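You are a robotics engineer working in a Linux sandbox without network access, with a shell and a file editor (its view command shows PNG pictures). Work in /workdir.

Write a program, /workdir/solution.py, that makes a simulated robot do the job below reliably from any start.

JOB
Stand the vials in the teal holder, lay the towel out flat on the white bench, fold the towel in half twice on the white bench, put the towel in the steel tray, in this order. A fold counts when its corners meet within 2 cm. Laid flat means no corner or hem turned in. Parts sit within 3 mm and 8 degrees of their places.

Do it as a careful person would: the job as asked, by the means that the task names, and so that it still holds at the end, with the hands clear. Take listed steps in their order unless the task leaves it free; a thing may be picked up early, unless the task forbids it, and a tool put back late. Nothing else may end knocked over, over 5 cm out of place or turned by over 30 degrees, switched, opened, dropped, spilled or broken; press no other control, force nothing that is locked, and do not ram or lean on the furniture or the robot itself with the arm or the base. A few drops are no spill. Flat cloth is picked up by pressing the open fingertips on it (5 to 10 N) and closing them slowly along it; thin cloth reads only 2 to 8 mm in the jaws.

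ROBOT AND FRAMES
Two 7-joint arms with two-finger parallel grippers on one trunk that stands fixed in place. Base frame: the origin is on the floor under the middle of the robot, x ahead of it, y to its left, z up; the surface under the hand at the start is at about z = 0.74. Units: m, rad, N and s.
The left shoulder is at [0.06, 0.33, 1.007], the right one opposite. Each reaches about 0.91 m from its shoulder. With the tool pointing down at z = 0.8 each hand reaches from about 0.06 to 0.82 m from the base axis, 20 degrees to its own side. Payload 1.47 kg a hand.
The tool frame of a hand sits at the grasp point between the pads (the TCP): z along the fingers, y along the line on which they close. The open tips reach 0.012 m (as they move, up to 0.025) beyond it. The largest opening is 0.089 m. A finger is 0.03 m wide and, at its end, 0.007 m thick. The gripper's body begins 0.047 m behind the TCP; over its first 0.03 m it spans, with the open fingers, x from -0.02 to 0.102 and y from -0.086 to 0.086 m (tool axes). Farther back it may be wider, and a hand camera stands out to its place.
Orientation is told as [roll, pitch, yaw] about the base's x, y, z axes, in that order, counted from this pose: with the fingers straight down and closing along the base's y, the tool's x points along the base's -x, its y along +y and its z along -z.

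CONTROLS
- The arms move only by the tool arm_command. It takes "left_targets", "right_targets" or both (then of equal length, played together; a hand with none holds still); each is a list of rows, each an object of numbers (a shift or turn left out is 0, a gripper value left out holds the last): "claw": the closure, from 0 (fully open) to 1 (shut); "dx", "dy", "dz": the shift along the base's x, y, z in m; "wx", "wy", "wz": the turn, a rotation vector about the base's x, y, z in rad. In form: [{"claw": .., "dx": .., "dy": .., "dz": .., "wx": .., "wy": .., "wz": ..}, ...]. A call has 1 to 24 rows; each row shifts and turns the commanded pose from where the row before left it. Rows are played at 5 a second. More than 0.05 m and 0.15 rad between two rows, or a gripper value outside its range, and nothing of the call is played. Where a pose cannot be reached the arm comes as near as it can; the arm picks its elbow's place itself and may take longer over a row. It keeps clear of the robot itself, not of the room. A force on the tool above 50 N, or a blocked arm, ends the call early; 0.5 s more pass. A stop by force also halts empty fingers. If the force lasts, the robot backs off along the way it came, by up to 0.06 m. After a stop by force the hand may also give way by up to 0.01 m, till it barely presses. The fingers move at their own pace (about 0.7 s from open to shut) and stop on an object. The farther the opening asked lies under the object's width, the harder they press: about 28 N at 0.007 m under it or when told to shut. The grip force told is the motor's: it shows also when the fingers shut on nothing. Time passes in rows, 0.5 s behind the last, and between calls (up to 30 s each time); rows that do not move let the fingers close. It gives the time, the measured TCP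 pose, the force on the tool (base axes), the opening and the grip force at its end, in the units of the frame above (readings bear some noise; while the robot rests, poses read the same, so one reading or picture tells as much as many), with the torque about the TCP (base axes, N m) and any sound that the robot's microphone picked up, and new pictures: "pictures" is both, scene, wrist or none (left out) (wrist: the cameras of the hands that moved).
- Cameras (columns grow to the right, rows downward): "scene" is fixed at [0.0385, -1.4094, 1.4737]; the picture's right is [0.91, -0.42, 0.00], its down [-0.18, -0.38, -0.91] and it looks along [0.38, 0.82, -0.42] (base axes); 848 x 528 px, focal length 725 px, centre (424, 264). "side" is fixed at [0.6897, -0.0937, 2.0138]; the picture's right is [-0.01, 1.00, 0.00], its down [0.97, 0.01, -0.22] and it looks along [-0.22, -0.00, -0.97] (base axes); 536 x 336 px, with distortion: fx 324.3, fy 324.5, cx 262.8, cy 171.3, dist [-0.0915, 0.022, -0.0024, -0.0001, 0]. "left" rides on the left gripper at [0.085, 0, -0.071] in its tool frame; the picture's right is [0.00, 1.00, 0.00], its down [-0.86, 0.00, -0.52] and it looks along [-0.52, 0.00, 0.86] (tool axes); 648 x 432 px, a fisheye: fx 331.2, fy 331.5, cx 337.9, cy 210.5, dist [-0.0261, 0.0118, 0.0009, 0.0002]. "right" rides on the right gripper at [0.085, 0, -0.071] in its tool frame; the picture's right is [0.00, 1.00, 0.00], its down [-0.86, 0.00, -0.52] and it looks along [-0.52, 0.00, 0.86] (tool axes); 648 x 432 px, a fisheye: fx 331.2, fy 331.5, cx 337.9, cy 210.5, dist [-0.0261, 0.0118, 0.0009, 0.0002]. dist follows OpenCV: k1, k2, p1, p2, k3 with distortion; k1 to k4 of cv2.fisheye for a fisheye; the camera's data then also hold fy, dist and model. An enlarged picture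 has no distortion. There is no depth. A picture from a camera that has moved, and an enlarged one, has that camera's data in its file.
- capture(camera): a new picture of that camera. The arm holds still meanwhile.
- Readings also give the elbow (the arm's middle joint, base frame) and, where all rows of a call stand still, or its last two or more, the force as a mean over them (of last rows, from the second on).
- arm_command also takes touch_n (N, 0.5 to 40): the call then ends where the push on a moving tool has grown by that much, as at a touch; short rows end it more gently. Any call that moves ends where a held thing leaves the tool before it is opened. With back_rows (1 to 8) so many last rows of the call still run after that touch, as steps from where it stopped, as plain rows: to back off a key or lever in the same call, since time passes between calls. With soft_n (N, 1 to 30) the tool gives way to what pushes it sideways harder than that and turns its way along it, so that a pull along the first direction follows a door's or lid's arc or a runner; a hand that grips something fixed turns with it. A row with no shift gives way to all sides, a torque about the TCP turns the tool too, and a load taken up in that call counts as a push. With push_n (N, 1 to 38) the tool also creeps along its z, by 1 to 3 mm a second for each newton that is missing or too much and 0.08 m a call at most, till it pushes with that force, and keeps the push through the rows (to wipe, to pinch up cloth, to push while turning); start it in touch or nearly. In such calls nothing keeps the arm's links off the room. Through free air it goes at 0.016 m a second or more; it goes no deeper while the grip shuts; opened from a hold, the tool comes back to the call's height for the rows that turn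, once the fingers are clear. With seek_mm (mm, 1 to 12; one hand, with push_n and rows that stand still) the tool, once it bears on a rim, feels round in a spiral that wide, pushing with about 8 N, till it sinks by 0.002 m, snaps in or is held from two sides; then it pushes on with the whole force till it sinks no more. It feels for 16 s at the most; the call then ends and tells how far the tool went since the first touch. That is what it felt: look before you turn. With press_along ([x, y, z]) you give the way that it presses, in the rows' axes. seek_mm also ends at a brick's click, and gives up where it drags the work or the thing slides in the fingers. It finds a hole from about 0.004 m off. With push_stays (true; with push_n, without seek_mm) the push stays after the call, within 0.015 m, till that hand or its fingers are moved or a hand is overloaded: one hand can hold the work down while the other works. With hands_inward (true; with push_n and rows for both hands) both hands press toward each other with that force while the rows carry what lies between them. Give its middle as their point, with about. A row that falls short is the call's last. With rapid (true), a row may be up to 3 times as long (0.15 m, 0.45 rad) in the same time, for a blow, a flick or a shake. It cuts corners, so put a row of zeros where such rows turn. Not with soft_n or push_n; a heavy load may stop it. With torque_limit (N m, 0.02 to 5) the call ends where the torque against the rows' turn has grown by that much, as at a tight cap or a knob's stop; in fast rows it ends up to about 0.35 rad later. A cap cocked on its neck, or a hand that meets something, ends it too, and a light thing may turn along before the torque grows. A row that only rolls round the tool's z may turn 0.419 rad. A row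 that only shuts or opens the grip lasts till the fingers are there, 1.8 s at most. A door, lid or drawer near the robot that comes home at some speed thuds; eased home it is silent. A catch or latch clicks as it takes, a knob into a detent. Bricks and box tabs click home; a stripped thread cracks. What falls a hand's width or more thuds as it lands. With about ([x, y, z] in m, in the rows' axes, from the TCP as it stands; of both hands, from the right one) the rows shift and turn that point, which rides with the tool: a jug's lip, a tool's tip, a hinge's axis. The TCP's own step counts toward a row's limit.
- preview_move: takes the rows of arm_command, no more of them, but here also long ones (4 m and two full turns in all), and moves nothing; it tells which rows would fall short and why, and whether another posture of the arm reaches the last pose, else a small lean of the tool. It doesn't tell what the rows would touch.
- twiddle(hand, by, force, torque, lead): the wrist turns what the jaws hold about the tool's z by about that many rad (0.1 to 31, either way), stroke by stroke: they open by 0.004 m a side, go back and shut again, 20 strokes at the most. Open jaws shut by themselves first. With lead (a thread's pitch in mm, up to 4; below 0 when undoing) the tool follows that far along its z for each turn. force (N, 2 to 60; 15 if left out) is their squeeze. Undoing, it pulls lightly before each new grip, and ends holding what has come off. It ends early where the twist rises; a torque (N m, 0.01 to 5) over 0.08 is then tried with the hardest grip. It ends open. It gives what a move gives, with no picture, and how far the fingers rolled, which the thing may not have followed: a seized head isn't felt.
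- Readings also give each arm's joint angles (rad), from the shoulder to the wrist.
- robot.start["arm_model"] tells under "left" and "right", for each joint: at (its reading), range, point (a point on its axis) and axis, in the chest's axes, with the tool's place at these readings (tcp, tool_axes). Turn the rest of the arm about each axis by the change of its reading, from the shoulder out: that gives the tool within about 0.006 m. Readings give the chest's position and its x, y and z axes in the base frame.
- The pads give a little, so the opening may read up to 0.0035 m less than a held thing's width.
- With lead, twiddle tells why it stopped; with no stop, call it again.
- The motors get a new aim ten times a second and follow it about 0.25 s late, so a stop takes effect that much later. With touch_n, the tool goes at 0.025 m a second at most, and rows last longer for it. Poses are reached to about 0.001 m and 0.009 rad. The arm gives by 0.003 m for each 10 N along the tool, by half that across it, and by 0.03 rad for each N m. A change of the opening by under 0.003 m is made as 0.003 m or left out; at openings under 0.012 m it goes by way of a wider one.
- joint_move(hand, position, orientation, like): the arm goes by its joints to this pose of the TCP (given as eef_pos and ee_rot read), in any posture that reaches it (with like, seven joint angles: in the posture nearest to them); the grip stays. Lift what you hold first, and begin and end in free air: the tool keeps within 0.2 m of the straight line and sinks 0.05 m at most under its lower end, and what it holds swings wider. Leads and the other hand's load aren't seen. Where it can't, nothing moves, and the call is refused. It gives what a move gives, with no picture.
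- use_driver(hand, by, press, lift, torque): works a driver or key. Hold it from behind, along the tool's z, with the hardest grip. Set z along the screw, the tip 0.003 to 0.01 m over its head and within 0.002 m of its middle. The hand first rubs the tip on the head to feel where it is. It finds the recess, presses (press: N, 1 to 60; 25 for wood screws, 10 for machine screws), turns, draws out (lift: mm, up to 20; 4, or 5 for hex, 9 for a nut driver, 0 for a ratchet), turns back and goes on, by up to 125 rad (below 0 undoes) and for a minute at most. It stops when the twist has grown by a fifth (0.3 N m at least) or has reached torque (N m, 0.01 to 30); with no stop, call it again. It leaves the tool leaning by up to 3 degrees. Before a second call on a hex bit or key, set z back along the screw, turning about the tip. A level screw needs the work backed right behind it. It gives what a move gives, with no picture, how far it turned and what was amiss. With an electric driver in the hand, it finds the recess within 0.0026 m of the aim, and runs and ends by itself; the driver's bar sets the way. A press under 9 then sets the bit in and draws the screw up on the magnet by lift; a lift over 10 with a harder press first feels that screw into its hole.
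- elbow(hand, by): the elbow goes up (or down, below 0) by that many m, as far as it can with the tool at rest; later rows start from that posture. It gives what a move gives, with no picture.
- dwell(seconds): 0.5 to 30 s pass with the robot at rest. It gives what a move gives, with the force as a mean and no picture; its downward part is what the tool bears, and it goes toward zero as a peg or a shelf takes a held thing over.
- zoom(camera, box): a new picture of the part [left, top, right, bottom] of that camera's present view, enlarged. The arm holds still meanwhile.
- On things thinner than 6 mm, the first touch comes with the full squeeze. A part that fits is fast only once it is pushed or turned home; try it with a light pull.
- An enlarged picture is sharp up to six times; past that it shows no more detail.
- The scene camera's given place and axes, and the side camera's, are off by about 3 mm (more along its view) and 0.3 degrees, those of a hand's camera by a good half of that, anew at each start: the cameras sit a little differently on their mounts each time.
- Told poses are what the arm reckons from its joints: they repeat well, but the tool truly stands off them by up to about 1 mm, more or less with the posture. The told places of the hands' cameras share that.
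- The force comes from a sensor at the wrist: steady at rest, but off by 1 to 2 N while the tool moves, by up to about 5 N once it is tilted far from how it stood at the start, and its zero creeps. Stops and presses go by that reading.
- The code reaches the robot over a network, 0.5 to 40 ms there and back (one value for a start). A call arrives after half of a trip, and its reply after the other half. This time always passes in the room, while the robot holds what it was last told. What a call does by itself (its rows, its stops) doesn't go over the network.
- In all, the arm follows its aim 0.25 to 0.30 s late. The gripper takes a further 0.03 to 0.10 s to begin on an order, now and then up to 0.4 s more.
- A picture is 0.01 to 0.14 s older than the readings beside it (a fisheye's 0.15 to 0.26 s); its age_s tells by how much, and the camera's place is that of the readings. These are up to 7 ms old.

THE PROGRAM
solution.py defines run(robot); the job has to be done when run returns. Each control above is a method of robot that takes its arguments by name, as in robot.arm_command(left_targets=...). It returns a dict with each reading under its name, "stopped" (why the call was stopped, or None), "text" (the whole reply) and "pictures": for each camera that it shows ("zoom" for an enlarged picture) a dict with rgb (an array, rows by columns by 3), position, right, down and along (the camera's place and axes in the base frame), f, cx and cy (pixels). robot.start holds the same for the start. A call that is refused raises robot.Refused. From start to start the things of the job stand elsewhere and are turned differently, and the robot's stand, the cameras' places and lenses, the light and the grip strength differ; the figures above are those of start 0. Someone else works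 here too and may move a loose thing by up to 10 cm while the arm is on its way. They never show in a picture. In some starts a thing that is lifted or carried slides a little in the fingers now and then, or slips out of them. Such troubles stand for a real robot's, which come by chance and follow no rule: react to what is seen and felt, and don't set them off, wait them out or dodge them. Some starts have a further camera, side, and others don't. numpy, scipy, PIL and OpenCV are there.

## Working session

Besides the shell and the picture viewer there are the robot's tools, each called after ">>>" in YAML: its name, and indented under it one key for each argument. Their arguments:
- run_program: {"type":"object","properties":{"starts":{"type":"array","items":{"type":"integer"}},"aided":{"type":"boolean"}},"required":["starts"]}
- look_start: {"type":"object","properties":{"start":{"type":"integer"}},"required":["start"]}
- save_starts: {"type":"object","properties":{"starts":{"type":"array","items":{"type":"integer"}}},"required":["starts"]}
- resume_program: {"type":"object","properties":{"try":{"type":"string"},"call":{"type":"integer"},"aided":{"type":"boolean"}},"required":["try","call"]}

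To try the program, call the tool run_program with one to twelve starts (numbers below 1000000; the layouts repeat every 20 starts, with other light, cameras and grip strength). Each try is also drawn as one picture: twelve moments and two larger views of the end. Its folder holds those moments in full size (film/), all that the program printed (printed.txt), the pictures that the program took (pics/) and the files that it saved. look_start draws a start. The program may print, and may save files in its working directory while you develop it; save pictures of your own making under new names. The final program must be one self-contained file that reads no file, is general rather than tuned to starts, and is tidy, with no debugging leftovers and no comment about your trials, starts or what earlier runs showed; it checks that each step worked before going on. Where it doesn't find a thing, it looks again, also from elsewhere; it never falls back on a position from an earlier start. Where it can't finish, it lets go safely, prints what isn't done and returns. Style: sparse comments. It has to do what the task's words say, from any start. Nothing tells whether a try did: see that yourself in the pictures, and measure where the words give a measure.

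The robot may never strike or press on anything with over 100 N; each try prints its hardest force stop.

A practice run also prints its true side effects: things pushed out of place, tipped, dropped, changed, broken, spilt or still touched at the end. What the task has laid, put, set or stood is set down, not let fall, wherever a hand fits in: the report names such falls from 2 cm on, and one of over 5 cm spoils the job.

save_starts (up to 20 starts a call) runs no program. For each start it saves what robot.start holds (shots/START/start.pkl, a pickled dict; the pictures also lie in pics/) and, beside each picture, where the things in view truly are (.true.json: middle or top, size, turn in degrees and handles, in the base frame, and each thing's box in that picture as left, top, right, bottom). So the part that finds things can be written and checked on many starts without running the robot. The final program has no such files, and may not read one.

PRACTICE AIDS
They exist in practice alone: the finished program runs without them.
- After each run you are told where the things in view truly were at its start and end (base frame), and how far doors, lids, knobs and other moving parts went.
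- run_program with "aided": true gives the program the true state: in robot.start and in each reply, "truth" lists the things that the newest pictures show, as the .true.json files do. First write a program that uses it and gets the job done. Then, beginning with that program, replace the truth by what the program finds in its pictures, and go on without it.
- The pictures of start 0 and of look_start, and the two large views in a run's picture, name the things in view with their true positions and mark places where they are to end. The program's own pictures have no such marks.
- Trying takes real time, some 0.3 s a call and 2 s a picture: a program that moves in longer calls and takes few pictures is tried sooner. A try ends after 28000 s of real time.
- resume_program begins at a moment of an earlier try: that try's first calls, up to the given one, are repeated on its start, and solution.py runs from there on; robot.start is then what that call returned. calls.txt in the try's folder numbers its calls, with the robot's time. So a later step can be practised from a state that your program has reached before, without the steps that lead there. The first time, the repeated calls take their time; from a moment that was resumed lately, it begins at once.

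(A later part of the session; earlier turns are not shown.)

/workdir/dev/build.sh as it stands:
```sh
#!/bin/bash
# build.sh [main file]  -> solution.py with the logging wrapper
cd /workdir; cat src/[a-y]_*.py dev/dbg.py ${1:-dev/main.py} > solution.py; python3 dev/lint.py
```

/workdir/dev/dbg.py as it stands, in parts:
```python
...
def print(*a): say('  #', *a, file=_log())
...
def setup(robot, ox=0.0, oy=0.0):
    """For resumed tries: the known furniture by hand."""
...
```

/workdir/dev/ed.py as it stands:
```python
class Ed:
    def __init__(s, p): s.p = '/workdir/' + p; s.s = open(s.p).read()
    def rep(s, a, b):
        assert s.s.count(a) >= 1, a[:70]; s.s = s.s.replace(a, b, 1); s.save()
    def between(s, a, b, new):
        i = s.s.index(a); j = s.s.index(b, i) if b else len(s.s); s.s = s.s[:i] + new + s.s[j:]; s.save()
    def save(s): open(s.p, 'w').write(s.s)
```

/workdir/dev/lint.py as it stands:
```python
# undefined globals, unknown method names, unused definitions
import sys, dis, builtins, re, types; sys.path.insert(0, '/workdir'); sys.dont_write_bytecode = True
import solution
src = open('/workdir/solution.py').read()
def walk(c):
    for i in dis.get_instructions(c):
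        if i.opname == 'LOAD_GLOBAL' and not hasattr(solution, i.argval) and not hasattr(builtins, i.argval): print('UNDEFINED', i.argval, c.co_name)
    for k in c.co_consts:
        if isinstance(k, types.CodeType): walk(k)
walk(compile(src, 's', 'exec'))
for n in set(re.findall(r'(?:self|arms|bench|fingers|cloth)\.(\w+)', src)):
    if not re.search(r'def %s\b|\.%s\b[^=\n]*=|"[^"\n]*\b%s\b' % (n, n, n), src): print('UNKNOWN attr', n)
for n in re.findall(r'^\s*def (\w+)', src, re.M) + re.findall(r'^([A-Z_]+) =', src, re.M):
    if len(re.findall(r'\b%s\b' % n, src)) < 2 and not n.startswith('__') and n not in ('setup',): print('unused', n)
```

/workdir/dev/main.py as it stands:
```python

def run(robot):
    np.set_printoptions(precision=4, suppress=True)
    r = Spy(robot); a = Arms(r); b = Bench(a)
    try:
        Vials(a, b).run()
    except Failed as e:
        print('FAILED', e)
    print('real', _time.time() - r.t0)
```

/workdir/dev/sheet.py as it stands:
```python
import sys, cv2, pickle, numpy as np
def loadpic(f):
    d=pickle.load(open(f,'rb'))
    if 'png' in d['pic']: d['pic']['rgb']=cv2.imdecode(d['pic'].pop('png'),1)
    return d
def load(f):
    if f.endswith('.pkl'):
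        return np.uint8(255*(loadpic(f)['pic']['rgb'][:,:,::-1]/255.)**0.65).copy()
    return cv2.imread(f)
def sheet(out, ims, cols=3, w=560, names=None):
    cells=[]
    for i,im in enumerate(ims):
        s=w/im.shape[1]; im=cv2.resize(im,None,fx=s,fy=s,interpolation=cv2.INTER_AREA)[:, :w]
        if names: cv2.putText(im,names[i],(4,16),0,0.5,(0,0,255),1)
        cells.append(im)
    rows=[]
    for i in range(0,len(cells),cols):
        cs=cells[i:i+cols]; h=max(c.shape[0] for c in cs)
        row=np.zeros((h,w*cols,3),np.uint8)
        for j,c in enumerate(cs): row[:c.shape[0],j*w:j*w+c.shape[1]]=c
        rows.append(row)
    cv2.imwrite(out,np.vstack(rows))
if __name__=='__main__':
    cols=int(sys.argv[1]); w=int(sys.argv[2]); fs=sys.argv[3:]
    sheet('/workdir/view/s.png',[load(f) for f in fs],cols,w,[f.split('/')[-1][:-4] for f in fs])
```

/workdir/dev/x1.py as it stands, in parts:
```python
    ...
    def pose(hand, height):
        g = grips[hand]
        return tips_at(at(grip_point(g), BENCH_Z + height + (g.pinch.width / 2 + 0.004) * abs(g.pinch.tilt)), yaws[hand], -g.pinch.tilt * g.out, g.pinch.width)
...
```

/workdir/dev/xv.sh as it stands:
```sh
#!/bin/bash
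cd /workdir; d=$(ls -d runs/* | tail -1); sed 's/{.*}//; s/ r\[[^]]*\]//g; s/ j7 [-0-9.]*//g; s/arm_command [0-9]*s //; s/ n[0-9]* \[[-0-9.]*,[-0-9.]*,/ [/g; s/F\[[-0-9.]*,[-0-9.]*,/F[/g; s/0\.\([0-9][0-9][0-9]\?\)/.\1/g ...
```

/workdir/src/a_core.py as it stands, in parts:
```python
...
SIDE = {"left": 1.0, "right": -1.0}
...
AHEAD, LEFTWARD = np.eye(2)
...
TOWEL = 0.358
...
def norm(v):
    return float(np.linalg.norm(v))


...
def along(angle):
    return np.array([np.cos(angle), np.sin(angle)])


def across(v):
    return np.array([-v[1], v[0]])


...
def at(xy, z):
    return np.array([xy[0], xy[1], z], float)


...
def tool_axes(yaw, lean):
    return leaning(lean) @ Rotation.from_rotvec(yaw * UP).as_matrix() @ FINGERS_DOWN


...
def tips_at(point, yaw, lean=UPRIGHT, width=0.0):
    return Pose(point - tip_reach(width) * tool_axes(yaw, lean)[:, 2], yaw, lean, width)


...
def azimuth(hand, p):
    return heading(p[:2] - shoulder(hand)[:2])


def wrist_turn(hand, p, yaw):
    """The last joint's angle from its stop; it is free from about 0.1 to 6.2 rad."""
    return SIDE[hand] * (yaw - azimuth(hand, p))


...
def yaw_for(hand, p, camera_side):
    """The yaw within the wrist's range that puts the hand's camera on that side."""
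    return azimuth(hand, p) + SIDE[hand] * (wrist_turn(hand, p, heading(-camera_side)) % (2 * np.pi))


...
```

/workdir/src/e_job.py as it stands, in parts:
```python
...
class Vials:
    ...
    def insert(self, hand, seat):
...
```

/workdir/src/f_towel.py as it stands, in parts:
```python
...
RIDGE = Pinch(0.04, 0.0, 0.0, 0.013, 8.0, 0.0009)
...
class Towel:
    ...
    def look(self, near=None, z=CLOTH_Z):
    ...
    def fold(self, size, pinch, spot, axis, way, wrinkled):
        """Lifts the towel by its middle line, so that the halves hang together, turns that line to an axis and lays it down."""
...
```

```bash
cd /workdir && dev/xv.sh "." | cut -c1-170
```

```text
1 t=141.0 L [.755] F[5.5] w.0887 g2 R [.7549] F[6.0] w.0887 g2 
2 t=142.3 L [.7549] F[8.0] w.0884 g4 R [.7548] F[8.1] w.0887 g3 
3 t=146.6 L [.7674] F[8.0] w.0307 g1 R [.7672] F[7.3] w.0307 g1 
4 zoom 3s  [[.652,.09,.751],[.354,.088,.746],[.35,.088,.741],[.65,.09,.746]] open .44 top .773
6 t=147.6 L [.7681] F[0.6] w.0307 g0 R [.7683] F[0.2] w.0304 g0 
7 t=149.8 L [.7634] F[8.0] w.0603 g2 R [.7634] F[9.6] w.0600 g2 
8 t=150.5 L [.7634] F[7.9] w.0603 g2 R [.7634] F[9.9] w.0600 g2 
9 t=151.3 L [.7633] F[7.8] w.0603 g2 R [.7636] F[7.5] w.0597 g2 
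10 zoom 2s  [[.659,.086,.75],[.343,.082,.746],[.339,.081,.741],[.657,.086,.745]] open .44 top .771
11 t=154.8 L [.7673] F[8.4] w.0316 g2 R [.7671] F[7.5] w.0313 g1 
12 zoom 3s  [[.648,.084,.751],[.359,.083,.746],[.354,.082,.741],[.646,.084,.745]] open .41 top .779
14 t=156.7 L [.7678] F[7.7] w.0151 g2 R [.7676] F[6.9] w.0157 g1 
15 zoom 2s  [[.641,.085,.75],[.367,.083,.746],[.363,.082,.741],[.639,.085,.744]] open .38 top .784
16 zoom 3s  [[.641,.085,.75],[.367,.083,.746],[.363,.082,.741],[.639,.085,.745]] open .38 top .784
17 t=157.7 L [.7681] F[2.4] w.0148 g1 R [.768] F[2.8] w.0151 g0 
18 t=163.3 L [.768] F[2.6] w.0064 g3 R [.7678] F[2.7] w.0061 g4 
19 zoom 3s  [[.634,.088,.75],[.367,.08,.746],[.362,.079,.741],[.633,.088,.744]] open .38 top .786
21 t=164.8 L [.7997] F[-0.1] w.0041 g28 R [.7993] F[0.0] w.0061 g4 
22 zoom 2s  [[.622,.093,.751],[.374,.083,.746],[.369,.081,.741],[.621,.093,.745]] open .35 top .818
23 t=167.4 L [.9183] F[-0.1] w.0041 g28 R [.9183] F[-0.1] w.0061 g3 
24 t=168.1 L [.9182] F[0.0] w.0041 g27 R [.9183] F[-0.1] w.0061 g4 
  # apart .14792427000955105 [ 0.  -0.5  0. ] [ 0.   0.3 -0.1] .0041 .0061
25 capture 2s  [[.521,.093,.763],[.48,.086,.762],[.485,.08,.748],[.508,.092,.759]] open .05 top .936
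26 zoom 3s  [[.521,.093,.763],[.481,.086,.762],[.485,.08,.748],[.509,.092,.759]] open .05 top .936
  #   peek hang 26 [.0041, .0061]
  #   TRUE n26 open .05 top .936 [[.521, .093, .763], [.481, .086, .762], [.485, .08, .748], [.509, .092, .759]] d [13, 16, 29, 29, 41, 41]
27 t=173.8 L [.798] F[-0.7] w.0041 g28 R [.7992] F[-0.1] w.0055 g3 
28 t=175.0 L [.7733] F[1.8] w.0043 g28 R [.7716] F[0.3] w.0055 g3 
29 zoom 3s  [[.598,.092,.76],[.591,.089,.746],[.586,.082,.741],[0.6,.092,.753]] open .22 top .79
30 t=177.3 L [.8817] F[-1.5] w.0304 g0 R [.8819] F[0.0] w.0296 g0 
31 t=180.2 L [1.1412] F[0.3] w.0165 g0 R [1.1409] F[0.1] w.0157 g0 
32 capture 2s  [[.599,.092,.76],[.592,.089,.746],[.586,.082,.741],[.601,.091,.752]] open .26 top .76
  # cloth share .252 whole 1 ragged .002 sides [.183 .179 .18  .18 ] missing [.005 .01  .003 .005] quad [[.419, -.084], [.602, -.09], [.604, .088], [.
  #   TRUE n33 open .26 top .760 [[.599, .092, .76], [.592, .089, .746], [.586, .082, .741], [.601, .091, .752]] d [8, 10, 11, 16, 21, 25]
34 zoom 2s  [[.599,.092,.76],[.592,.089,.746],[.586,.082,.741],[.601,.091,.752]] open .26 top .76
  #   peek lying 34 [.0165, .0157]
  #   TRUE n34 open .26 top .760 [[.599, .092, .76], [.592, .089, .746], [.586, .082, .741], [.601, .091, .752]] d [8, 10, 11, 16, 21, 25]
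```

View /workdir/view/s.png

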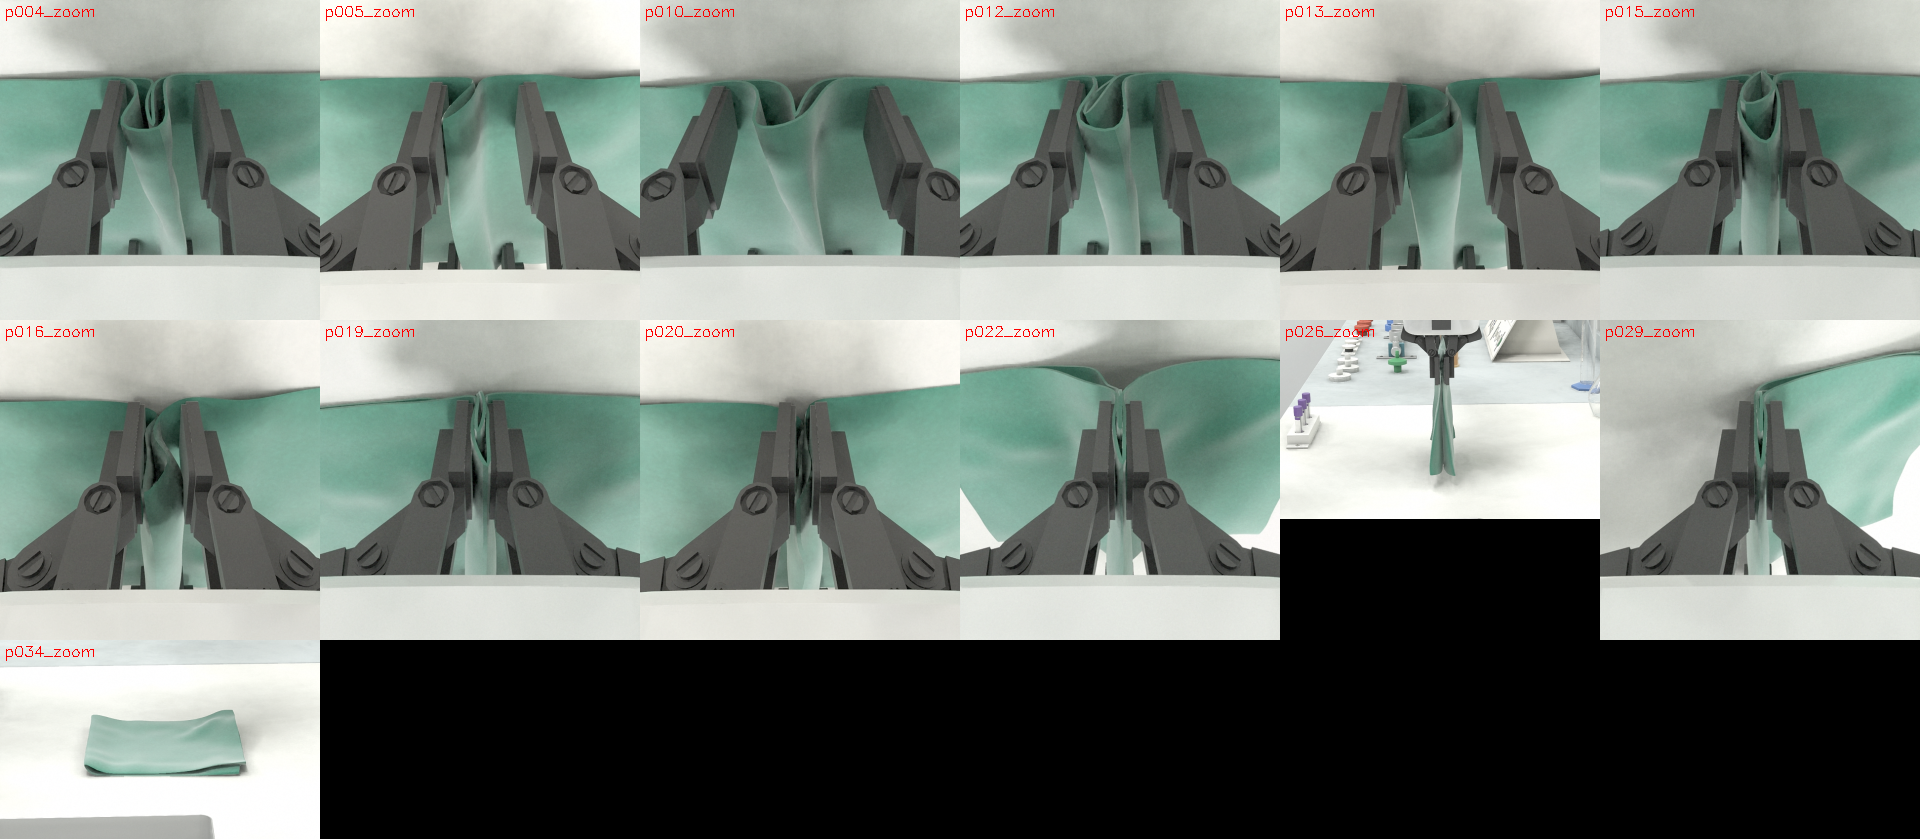

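```bash
cd /workdir; cat > dev/ik.py <<'E'
import pickle, numpy as np, glob
exec(open('/workdir/src/a_core.py').read())
from scipy.optimize import least_squares
S = pickle.load(open('/workdir/shots/0/start.pkl', 'rb')); M = S['arm_model']; CH = np.array(S['chest position'])
def fk(h, q):
    m = M[h]; R = np.eye(3); t = np.zeros(3); pts = []
    for j, a in zip(m['joints'], q):
        p = np.array(j['point']); pts.append(R @ p + t + CH)
        r = Rotation.from_rotvec(np.array(j['axis']) * (a - j['at'])).as_matrix()
        t = t + R @ (p - r @ p); R = R @ r
    T = np.array(m['tool_axes']); T = T.T if TR else T
    return R @ np.array(m['tcp']) + t + CH, R @ T, pts
TR = True
def ik(h, pose, q0=None, free7=True):
    m = M[h]; lo, hi = np.array([j['range'] for j in m['joints']]).T.astype(float)
    if free7: lo[6], hi[6] = -9, 9
    if q0 is None: q0 = np.array([-SIDE[h] * azimuth(h, pose.p), 0, 0, 1.9, 0, 1.2, wrist_turn(h, pose.p, pose.yaw) - np.pi])
    q0 = np.clip(q0, lo + 1e-3, hi - 1e-3); A = tool_axes(pose.yaw, pose.lean)
    def f(q):
        p, R, _ = fk(h, q); return np.r_[(p - pose.p) * 3, Rotation.from_matrix(R @ A.T).as_rotvec(), 0.003 * (q - q0)]
    r = least_squares(f, q0, bounds=(lo, hi)); return r.x, np.linalg.norm(r.fun[:6])
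if __name__ == '__main__':
    print([j['range'] for j in M['left']['joints']])
    for x in (0.35, 0.40, 0.45, 0.52):
        for phi in (0, -0.4):
            out = []
            for y in (-0.04, 0.08):
                p = at((x, y), .745); yaw = yaw_for('left', p, across(along(phi))); q = None
                for l in np.linspace(0, .92, 7): q, e = ik('left', tips_at(p, yaw, l * along(phi)), q)
                out.append((q.round(1).tolist(), round(e, 3)))
            print(x, phi, *out)
E
python3 dev/ik.py
```

```text
Traceback (most recent call last):
  File "/workdir/dev/ik.py", line 23, in <module>
    print([j['range'] for j in M['left']['joints']])
                               ~~~~~~~~~^^^^^^^^^^
KeyError: 'joints'
```

```bash
cd /workdir && python3 -c "
import pickle
S=pickle.load(open('shots/0/start.pkl','rb')); print(S['arm_model']['left'])"
```

```text
{'at': [1.44094, -0.71646, -0.82275, 2.15443, -0.5044, 1.52769, -2.35934], 'range': [[-3.05433, 3.05433], [-2.02458, 2.05949], [-3.05433, 3.05433], [-0.05236, 3.15905], [-3.05433, 3.05433], [-1.65806, 3.10669], [-3.05433, 3.05433]], 'point': [[0.06, 0.33, 0.0], [0.06, 0.33, 0.0], [0.0351, 0.5208, 0.221], [0.0767, 0.4991, 0.2444], [0.3479, 0.2824, 0.2976], [0.3479, 0.2824, 0.2976], [0.4019, 0.2289, 0.2006]], 'axis': [[0.0, 0.0, -1.0], [0.9916, 0.1295, 0.0], [0.085, -0.6511, -0.7542], [0.6029, 0.6363, -0.4814], [-0.7088, 0.7041, 0.0429], [0.7048, 0.7094, 0.0017], [-0.0013, -0.0011, 1.0]], 'slides': [False, False, False, False, False, False, False], 'tcp': [0.4021, 0.2291, 0.0508], 'tool_axes': [[-1.0, -0.0001, -0.0013], [-0.0001, 1.0, 0.0011], [0.0013, 0.0011, -1.0]]}
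```

```bash
cd /workdir && python3 - <<'E'
import sys; sys.path.insert(0,'dev')
from ed import Ed
e=Ed('dev/ik.py')
e.rep("def fk(", "for m in M.values():\n    if isinstance(m, dict): m['joints'] = [dict(zip(('at', 'range', 'point', 'axis'), v)) for v in zip(m['at'], m['range'], m['point'], m['axis'])]\ndef fk(")
E
python3 dev/ik.py; python3 -c "
import pickle,sys
sys.path.insert(0,'dev')
from sheet import *
im=load('runs/048_start228/p026_zoom.pkl'); print(im.shape)
s=cv2.imread('start0/pics/000_scene.png')[100:230,280:410]
h=im.shape[0]
sheet('view/s.png',[load('runs/046_start228/p020_scene.pkl')[0:260,330:590],load('runs/046_start228/p021_zoom.pkl'),s],3,500)"
```

```text
[[-3.05433, 3.05433], [-2.02458, 2.05949], [-3.05433, 3.05433], [-0.05236, 3.15905], [-3.05433, 3.05433], [-1.65806, 3.10669], [-3.05433, 3.05433]]
0.35 0 ([1.8, 0.5, -0.6, 2.4, -1.5, 0.6, 4.2], np.float64(0.0)) ([1.1, 0.2, -0.0, 2.7, -1.9, 0.8, 4.4], np.float64(0.0))
0.35 -0.4 ([2.3, 1.0, -1.0, 2.7, 0.1, -0.6, 2.8], np.float64(0.0)) ([0.8, 0.1, 0.1, 2.9, -2.6, 0.8, 4.6], np.float64(0.0))
0.4 0 ([2.2, 1.0, -1.2, 2.4, -1.0, 0.1, 4.0], np.float64(0.0)) ([1.2, 0.3, -0.2, 2.6, -2.0, 0.7, 4.4], np.float64(0.0))
0.4 -0.4 ([2.0, 1.0, -0.9, 2.6, 0.3, -0.7, 2.5], np.float64(0.0)) ([1.5, 0.8, -0.5, 2.9, 0.3, -1.1, 2.2], np.float64(0.0))
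0.45 0 ([2.1, 1.1, -1.2, 2.4, -0.4, -0.1, 3.4], np.float64(0.0)) ([2.1, 1.1, -1.1, 2.7, -0.0, -0.5, 3.1], np.float64(0.0))
0.45 -0.4 ([1.7, 0.9, -0.7, 2.5, 0.3, -0.7, 2.3], np.float64(0.0)) ([1.1, 0.7, -0.4, 2.7, 0.2, -1.1, 1.9], np.float64(0.0))
0.52 0 ([1.9, 1.1, -1.1, 2.2, -0.2, -0.2, 3.1], np.float64(0.0)) ([1.8, 1.0, -1.0, 2.5, 0.2, -0.5, 2.7], np.float64(0.0))
0.52 -0.4 ([1.4, 0.9, -0.6, 2.3, 0.2, -0.7, 2.1], np.float64(0.0)) ([0.8, 0.7, -0.2, 2.6, 0.1, -1.0, 1.8], np.float64(0.0))
(528, 848, 3)
```

View /workdir/view/s.png

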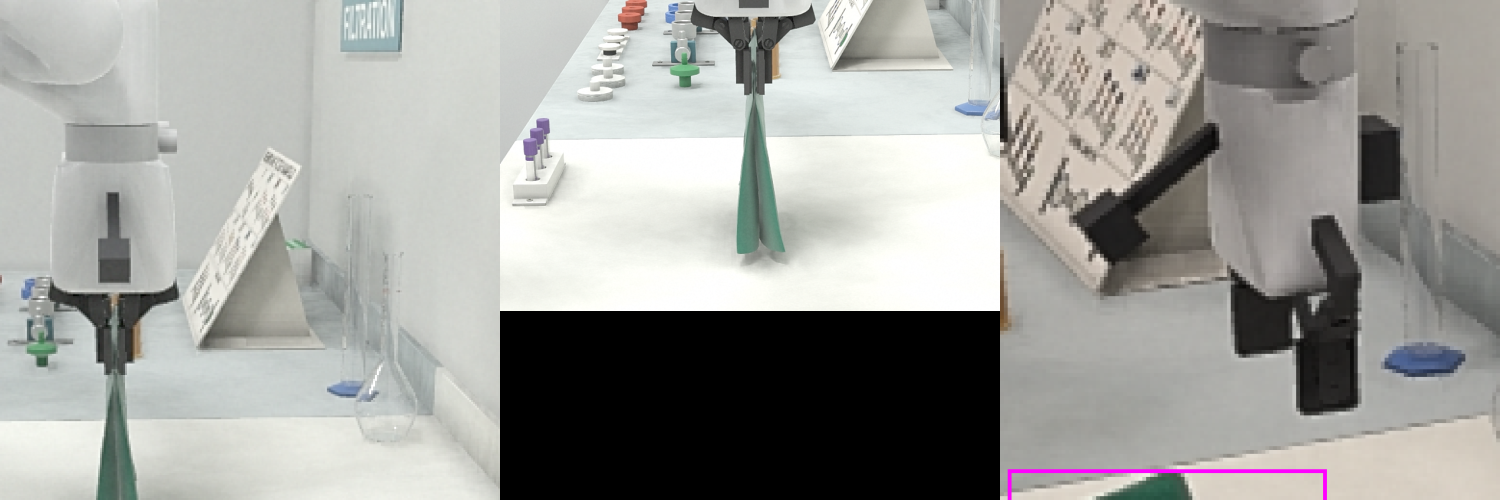

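```bash
cd /workdir && grep -B3 -m1 "== fold_once" runs/045_start320/log.txt | cut -c1-60 | head -1; cat > dev/x7.py <<'E'

def run(robot):
    r, a, b, t = setup(robot)
    t.look()
    t.fold((TOWEL, TOWEL), RIDGE, np.array([.48, .03]), LEFTWARD, AHEAD, t.held_hem)
E
dev/build.sh dev/x7.py
```

```text
88 capture 2s {'camera': 'right'} [[0.335,-0.175,0.742],[0.6
UNKNOWN attr LOOKOUTS
```

```bash
cd /workdir && wc -l src/*.py && cat src/a_core.py
```

```text
  280 src/a_core.py
   92 src/b_view.py
  202 src/c_find.py
  170 src/e_job.py
  428 src/f_towel.py
 1172 total
"""Stands the vials in the holder, then spreads the towel, folds it twice and lays it in the tray."""
import itertools
from collections import namedtuple

import cv2
import numpy as np
from scipy.spatial.transform import Rotation

HANDS = ("left", "right")
SIDE = {"left": 1.0, "right": -1.0}
OTHER = {"left": "right", "right": "left"}
FINGERS_DOWN = np.diag([-1.0, 1.0, -1.0])
UP = np.array([0.0, 0.0, 1.0])
AHEAD, LEFTWARD = np.eye(2)
UPRIGHT = np.zeros(2)
FULL_OPEN = 0.089
GIVE = 0.0003
STRETCH_LIMIT = 0.632

BENCH_Z = 0.74
CLOTH_Z = BENCH_Z + 0.002
TRAVEL_Z = BENCH_Z + 0.12
LOOK_Z = BENCH_Z + 0.40
VIAL_LENGTH = 0.06
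CAP_RADIUS = 0.007
CAP_TOP_Z = BENCH_Z + 0.064
CAP_GRIP = 0.018
HOLDER_TOP_Z = BENCH_Z + 0.023
HOLDER_HALF = np.array([0.066, 0.018])
HOLE_RADIUS = 0.0066
RACK_HALF = np.array([0.076, 0.018])
HOLDER_TO_TRAY = 0.143
TRAY_HALF = 0.125
TRAY_FLOOR_Z = BENCH_Z + 0.004
TRAY_RIM_Z = BENCH_Z + 0.04
TOWEL = 0.358
HANGING = TOWEL / 2 - 0.015
FOLD_SLACK = 0.011

# lean: the way the fingers point from straight down, as a level vector whose length is the angle
Pose = namedtuple("Pose", "p yaw lean width", defaults=(UPRIGHT, None))


class Failed(Exception):
    pass


class Box(namedtuple("Box", "centre axis half")):
    """A level rectangle."""

    def local(self, xy):
        return (xy - self.centre) @ np.array([self.axis, across(self.axis)]).T

    def point(self, u, v):
        return self.centre + u * self.axis + v * across(self.axis)

    def gap(self, xy):
        return (abs(self.local(xy)) - self.half).max(-1)

    def corners(self):
        return np.array([self.point(u * self.half[0], v * self.half[1]) for u, v in ((1, 1), (-1, 1), (-1, -1), (1, -1))])


def norm(v):
    return float(np.linalg.norm(v))


def unit(v):
    return np.asarray(v, float) / max(norm(v), 1e-9)


def heading(v):
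    return float(np.arctan2(v[1], v[0]))


def along(angle):
    return np.array([np.cos(angle), np.sin(angle)])


def across(v):
    return np.array([-v[1], v[0]])


def turned(v, angle):
    return np.cos(angle) * v + np.sin(angle) * across(v)


def wrap(angle, period=2 * np.pi):
    return (angle + period / 2) % period - period / 2


def at(xy, z):
    return np.array([xy[0], xy[1], z], float)


def leaning(lean):
    return Rotation.from_rotvec([lean[1], -lean[0], 0.0]).as_matrix()


def tool_axes(yaw, lean):
    return leaning(lean) @ Rotation.from_rotvec(yaw * UP).as_matrix() @ FINGERS_DOWN


def tip_reach(width):
    """How far the fingertips stand beyond the TCP; the fingers swing on 55 mm links."""
    return np.sqrt(0.055 ** 2 - (width / 2 - 0.009) ** 2) - 0.03


def tips_at(point, yaw, lean=UPRIGHT, width=0.0):
    return Pose(point - tip_reach(width) * tool_axes(yaw, lean)[:, 2], yaw, lean, width)


def tips_over(xy, height, yaw, lean, width):
    """A pose in which the lowest edge of the fingertips is that high over the bench."""
    drop = abs(tool_axes(yaw, lean)[2, :2]) @ [0.01, width / 2 + 0.004]
    return tips_at(at(xy, BENCH_Z + height + drop), yaw, lean, width)


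def shoulder(hand):
    return np.array([0.06, 0.33 * SIDE[hand], 1.007])


def azimuth(hand, p):
    return heading(p[:2] - shoulder(hand)[:2])


def wrist_turn(hand, p, yaw):
    """The last joint's angle from its stop; it is free from about 0.1 to 6.2 rad."""
    return SIDE[hand] * (yaw - azimuth(hand, p))


def within_wrist(hand, p, yaw, margin=0.3):
    return azimuth(hand, p) + SIDE[hand] * np.clip(wrist_turn(hand, p, yaw), margin, 2 * np.pi - margin)


def yaw_for(hand, p, camera_side):
    """The yaw within the wrist's range that puts the hand's camera on that side."""
    return azimuth(hand, p) + SIDE[hand] * (wrist_turn(hand, p, heading(-camera_side)) % (2 * np.pi))


def stretch(hand, pose):
    """The distance from shoulder to wrist that a pose needs."""
    down = tool_axes(pose.yaw, pose.lean)[:, 2]
    flange = pose.p - 0.247 * down - shoulder(hand)
    axial = flange @ down
    return float(np.hypot(axial, norm(flange - axial * down) - 0.076))


def lean_to_reach(hand, tips, wanted=UPRIGHT):
    """A wanted lean, with as much outward lean added as the fingertips need to get to a point."""
    for angle in np.arange(0.0, 1.15, 0.02):
        lean = wanted + angle * along(azimuth(hand, tips))
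        if stretch(hand, tips_at(tips, 0.0, lean)) < STRETCH_LIMIT:
            break
    return lean


class Arms:
    """Moves both hands through absolute poses and keeps the latest readings."""

    def __init__(self, robot):
        self.robot = robot
        self.state = robot.start
        self.aim = {hand: self.measured(hand) for hand in HANDS}

    def position(self, hand):
        return np.array(self.state[hand + "_eef_pos"], float)

    def axes(self, hand):
        return Rotation.from_euler("xyz", self.state[hand + "_ee_rot"]).as_matrix() @ FINGERS_DOWN

    def tips(self, hand):
        return self.position(hand) + tip_reach(self.width(hand)) * self.axes(hand)[:, 2]

    def force(self, hand):
        return np.array(self.state[hand + "_force"], float)

    def width(self, hand):
        return self.state[hand + "_grip_width"]

    def joints(self, hand):
        return self.state[hand + "_joint angles"]

    def measured(self, hand):
        p, axes = self.position(hand), self.axes(hand)
        lean = unit(axes[:2, 2]) * np.arccos(np.clip(-axes[2, 2], -1, 1))
        yaw = heading(-leaning(lean).T @ axes[:, 0])
        wrist = azimuth(hand, p) + SIDE[hand] * (self.joints(hand)[6] + np.pi)
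        return Pose(p - GIVE * self.force(hand)[2] * UP, wrist + wrap(yaw - wrist), lean)

    def rows(self, paths, step):
        """Cuts paths of equally many poses into rows that the hands play together."""
        rows = {hand: [] for hand in paths}
        last = {hand: self.aim[hand] for hand in paths}
        for goals in zip(*paths.values()):
            legs = [(last[hand], goal) for hand, goal in zip(paths, goals)]
            turn = 0.145 if any(norm(b.p - a.p) + norm(a.lean) + norm(b.lean) for a, b in legs) else 0.41
            need = max(max(norm(b.p - a.p) / step, (abs(b.yaw - a.yaw) + norm(b.lean - a.lean)) / turn) for a, b in legs)
            count = max(1, int(np.ceil(need - 1e-6)))
            for hand, (a, b) in zip(paths, legs):
                axes = [tool_axes(a.yaw + t * (b.yaw - a.yaw), a.lean + t * (b.lean - a.lean))
                        for t in np.linspace(0, 1, count + 1)]
                for old, new in zip(axes, axes[1:]):
                    values = np.r_[(b.p - a.p) / count, Rotation.from_matrix(new @ old.T).as_rotvec()]
                    rows[hand].append(dict(zip(("dx", "dy", "dz", "wx", "wy", "wz"), map(float, values))))
                if b.width is not None:
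                    rows[hand][-count]["claw"] = float(np.clip(1 - b.width / FULL_OPEN, 0, 1))
                last[hand] = b
        return rows

    def go(self, paths, step=0.045, **options):
        """Plays a pose or a list of poses for each hand; tells whether they were played to the end."""
        paths = {hand: [path] if isinstance(path, Pose) else path for hand, path in paths.items()}
        rows = self.rows(paths, step)
        for i in range(0, len(next(iter(rows.values()))), 24):
            targets = {hand + "_targets": r[i:i + 24] for hand, r in rows.items()}
            self.state = self.robot.arm_command(**targets, **options)
            cut = bool(self.state["stopped"]) or "out of reach" in self.state["text"]
            if cut:
                break
        for hand, path in paths.items():
            lost = cut or "push_n" in options or norm(path[-1].p - self.position(hand)) > 0.012
            self.aim[hand] = self.measured(hand) if lost else path[-1]._replace(width=None)
        return not cut

    def shifted(self, hand, by=(0, 0, 0), width=None):
        return self.aim[hand]._replace(p=self.aim[hand].p + by, width=width)

    def swing(self, hand, pose):
        """Goes by the joints, to a plain posture; the shoulder joints drift against each other otherwise."""
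        joints = self.joints(hand)
        like = [-SIDE[hand] * azimuth(hand, pose.p), 0.0, 0.0, joints[3], 0.0, joints[5],
                wrist_turn(hand, pose.p, pose.yaw) - np.pi]
        angles = Rotation.from_matrix(tool_axes(pose.yaw, pose.lean) @ FINGERS_DOWN).as_euler("xyz")
        try:
            self.state = self.robot.joint_move(hand=hand, position=pose.p.tolist(), orientation=angles.tolist(),
                                               like=[float(q) for q in like])
        except self.robot.Refused:
            return
        self.aim[hand] = self.measured(hand)

    def rise(self, z, hands=HANDS):
        low = [hand for hand in hands if self.aim[hand].p[2] < z - 0.01]
        if low:
            self.go({hand: self.shifted(hand, (z - self.aim[hand].p[2]) * UP) for hand in low})

    def roll(self, yaws):
        """Makes the larger part of a long turn on the spot, where the wrist is quickest."""
        paths = {}
        for hand, yaw in yaws.items():
            aim = self.aim[hand]._replace(lean=UPRIGHT)
            yaw = within_wrist(hand, aim.p, yaw, 0.7)
            if abs(yaw - aim.yaw) > 1.2:
                paths[hand] = [aim, aim._replace(yaw=yaw)]
        if paths:
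            self.go(paths)

    def park(self, poses):
        """Takes empty hands up to poses high over the bench and well apart."""
        self.rise(TRAVEL_Z, list(poses))
        far = {hand: pose for hand, pose in poses.items() if abs(pose.yaw - self.aim[hand].yaw) > 2.0}
        if far:
            self.go({hand: pose._replace(lean=UPRIGHT, yaw=self.aim[hand].yaw + azimuth(hand, pose.p) - azimuth(hand, self.aim[hand].p))
                     if hand in far else pose for hand, pose in poses.items()})
            self.roll({hand: pose.yaw for hand, pose in far.items()})
        self.go({hand: [pose, pose] for hand, pose in poses.items()})
        for hand, pose in poses.items():
            if abs(self.joints(hand)[2]) > 0.9 or norm(self.aim[hand].p - pose.p) > 0.02:
                self.swing(hand, pose)

    def sync(self, hands=HANDS):
        """Reckons the next move from where the hands are, not from where they were sent."""
        for hand in hands:
            self.aim[hand] = self.measured(hand)

    def look(self, camera):
        return View(self.robot.capture(camera=camera)["pictures"][camera])

    def zoom(self, camera, box):
        return View(self.robot.zoom(camera=camera, box=[int(v) for v in box])["pictures"]["zoom"])
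```

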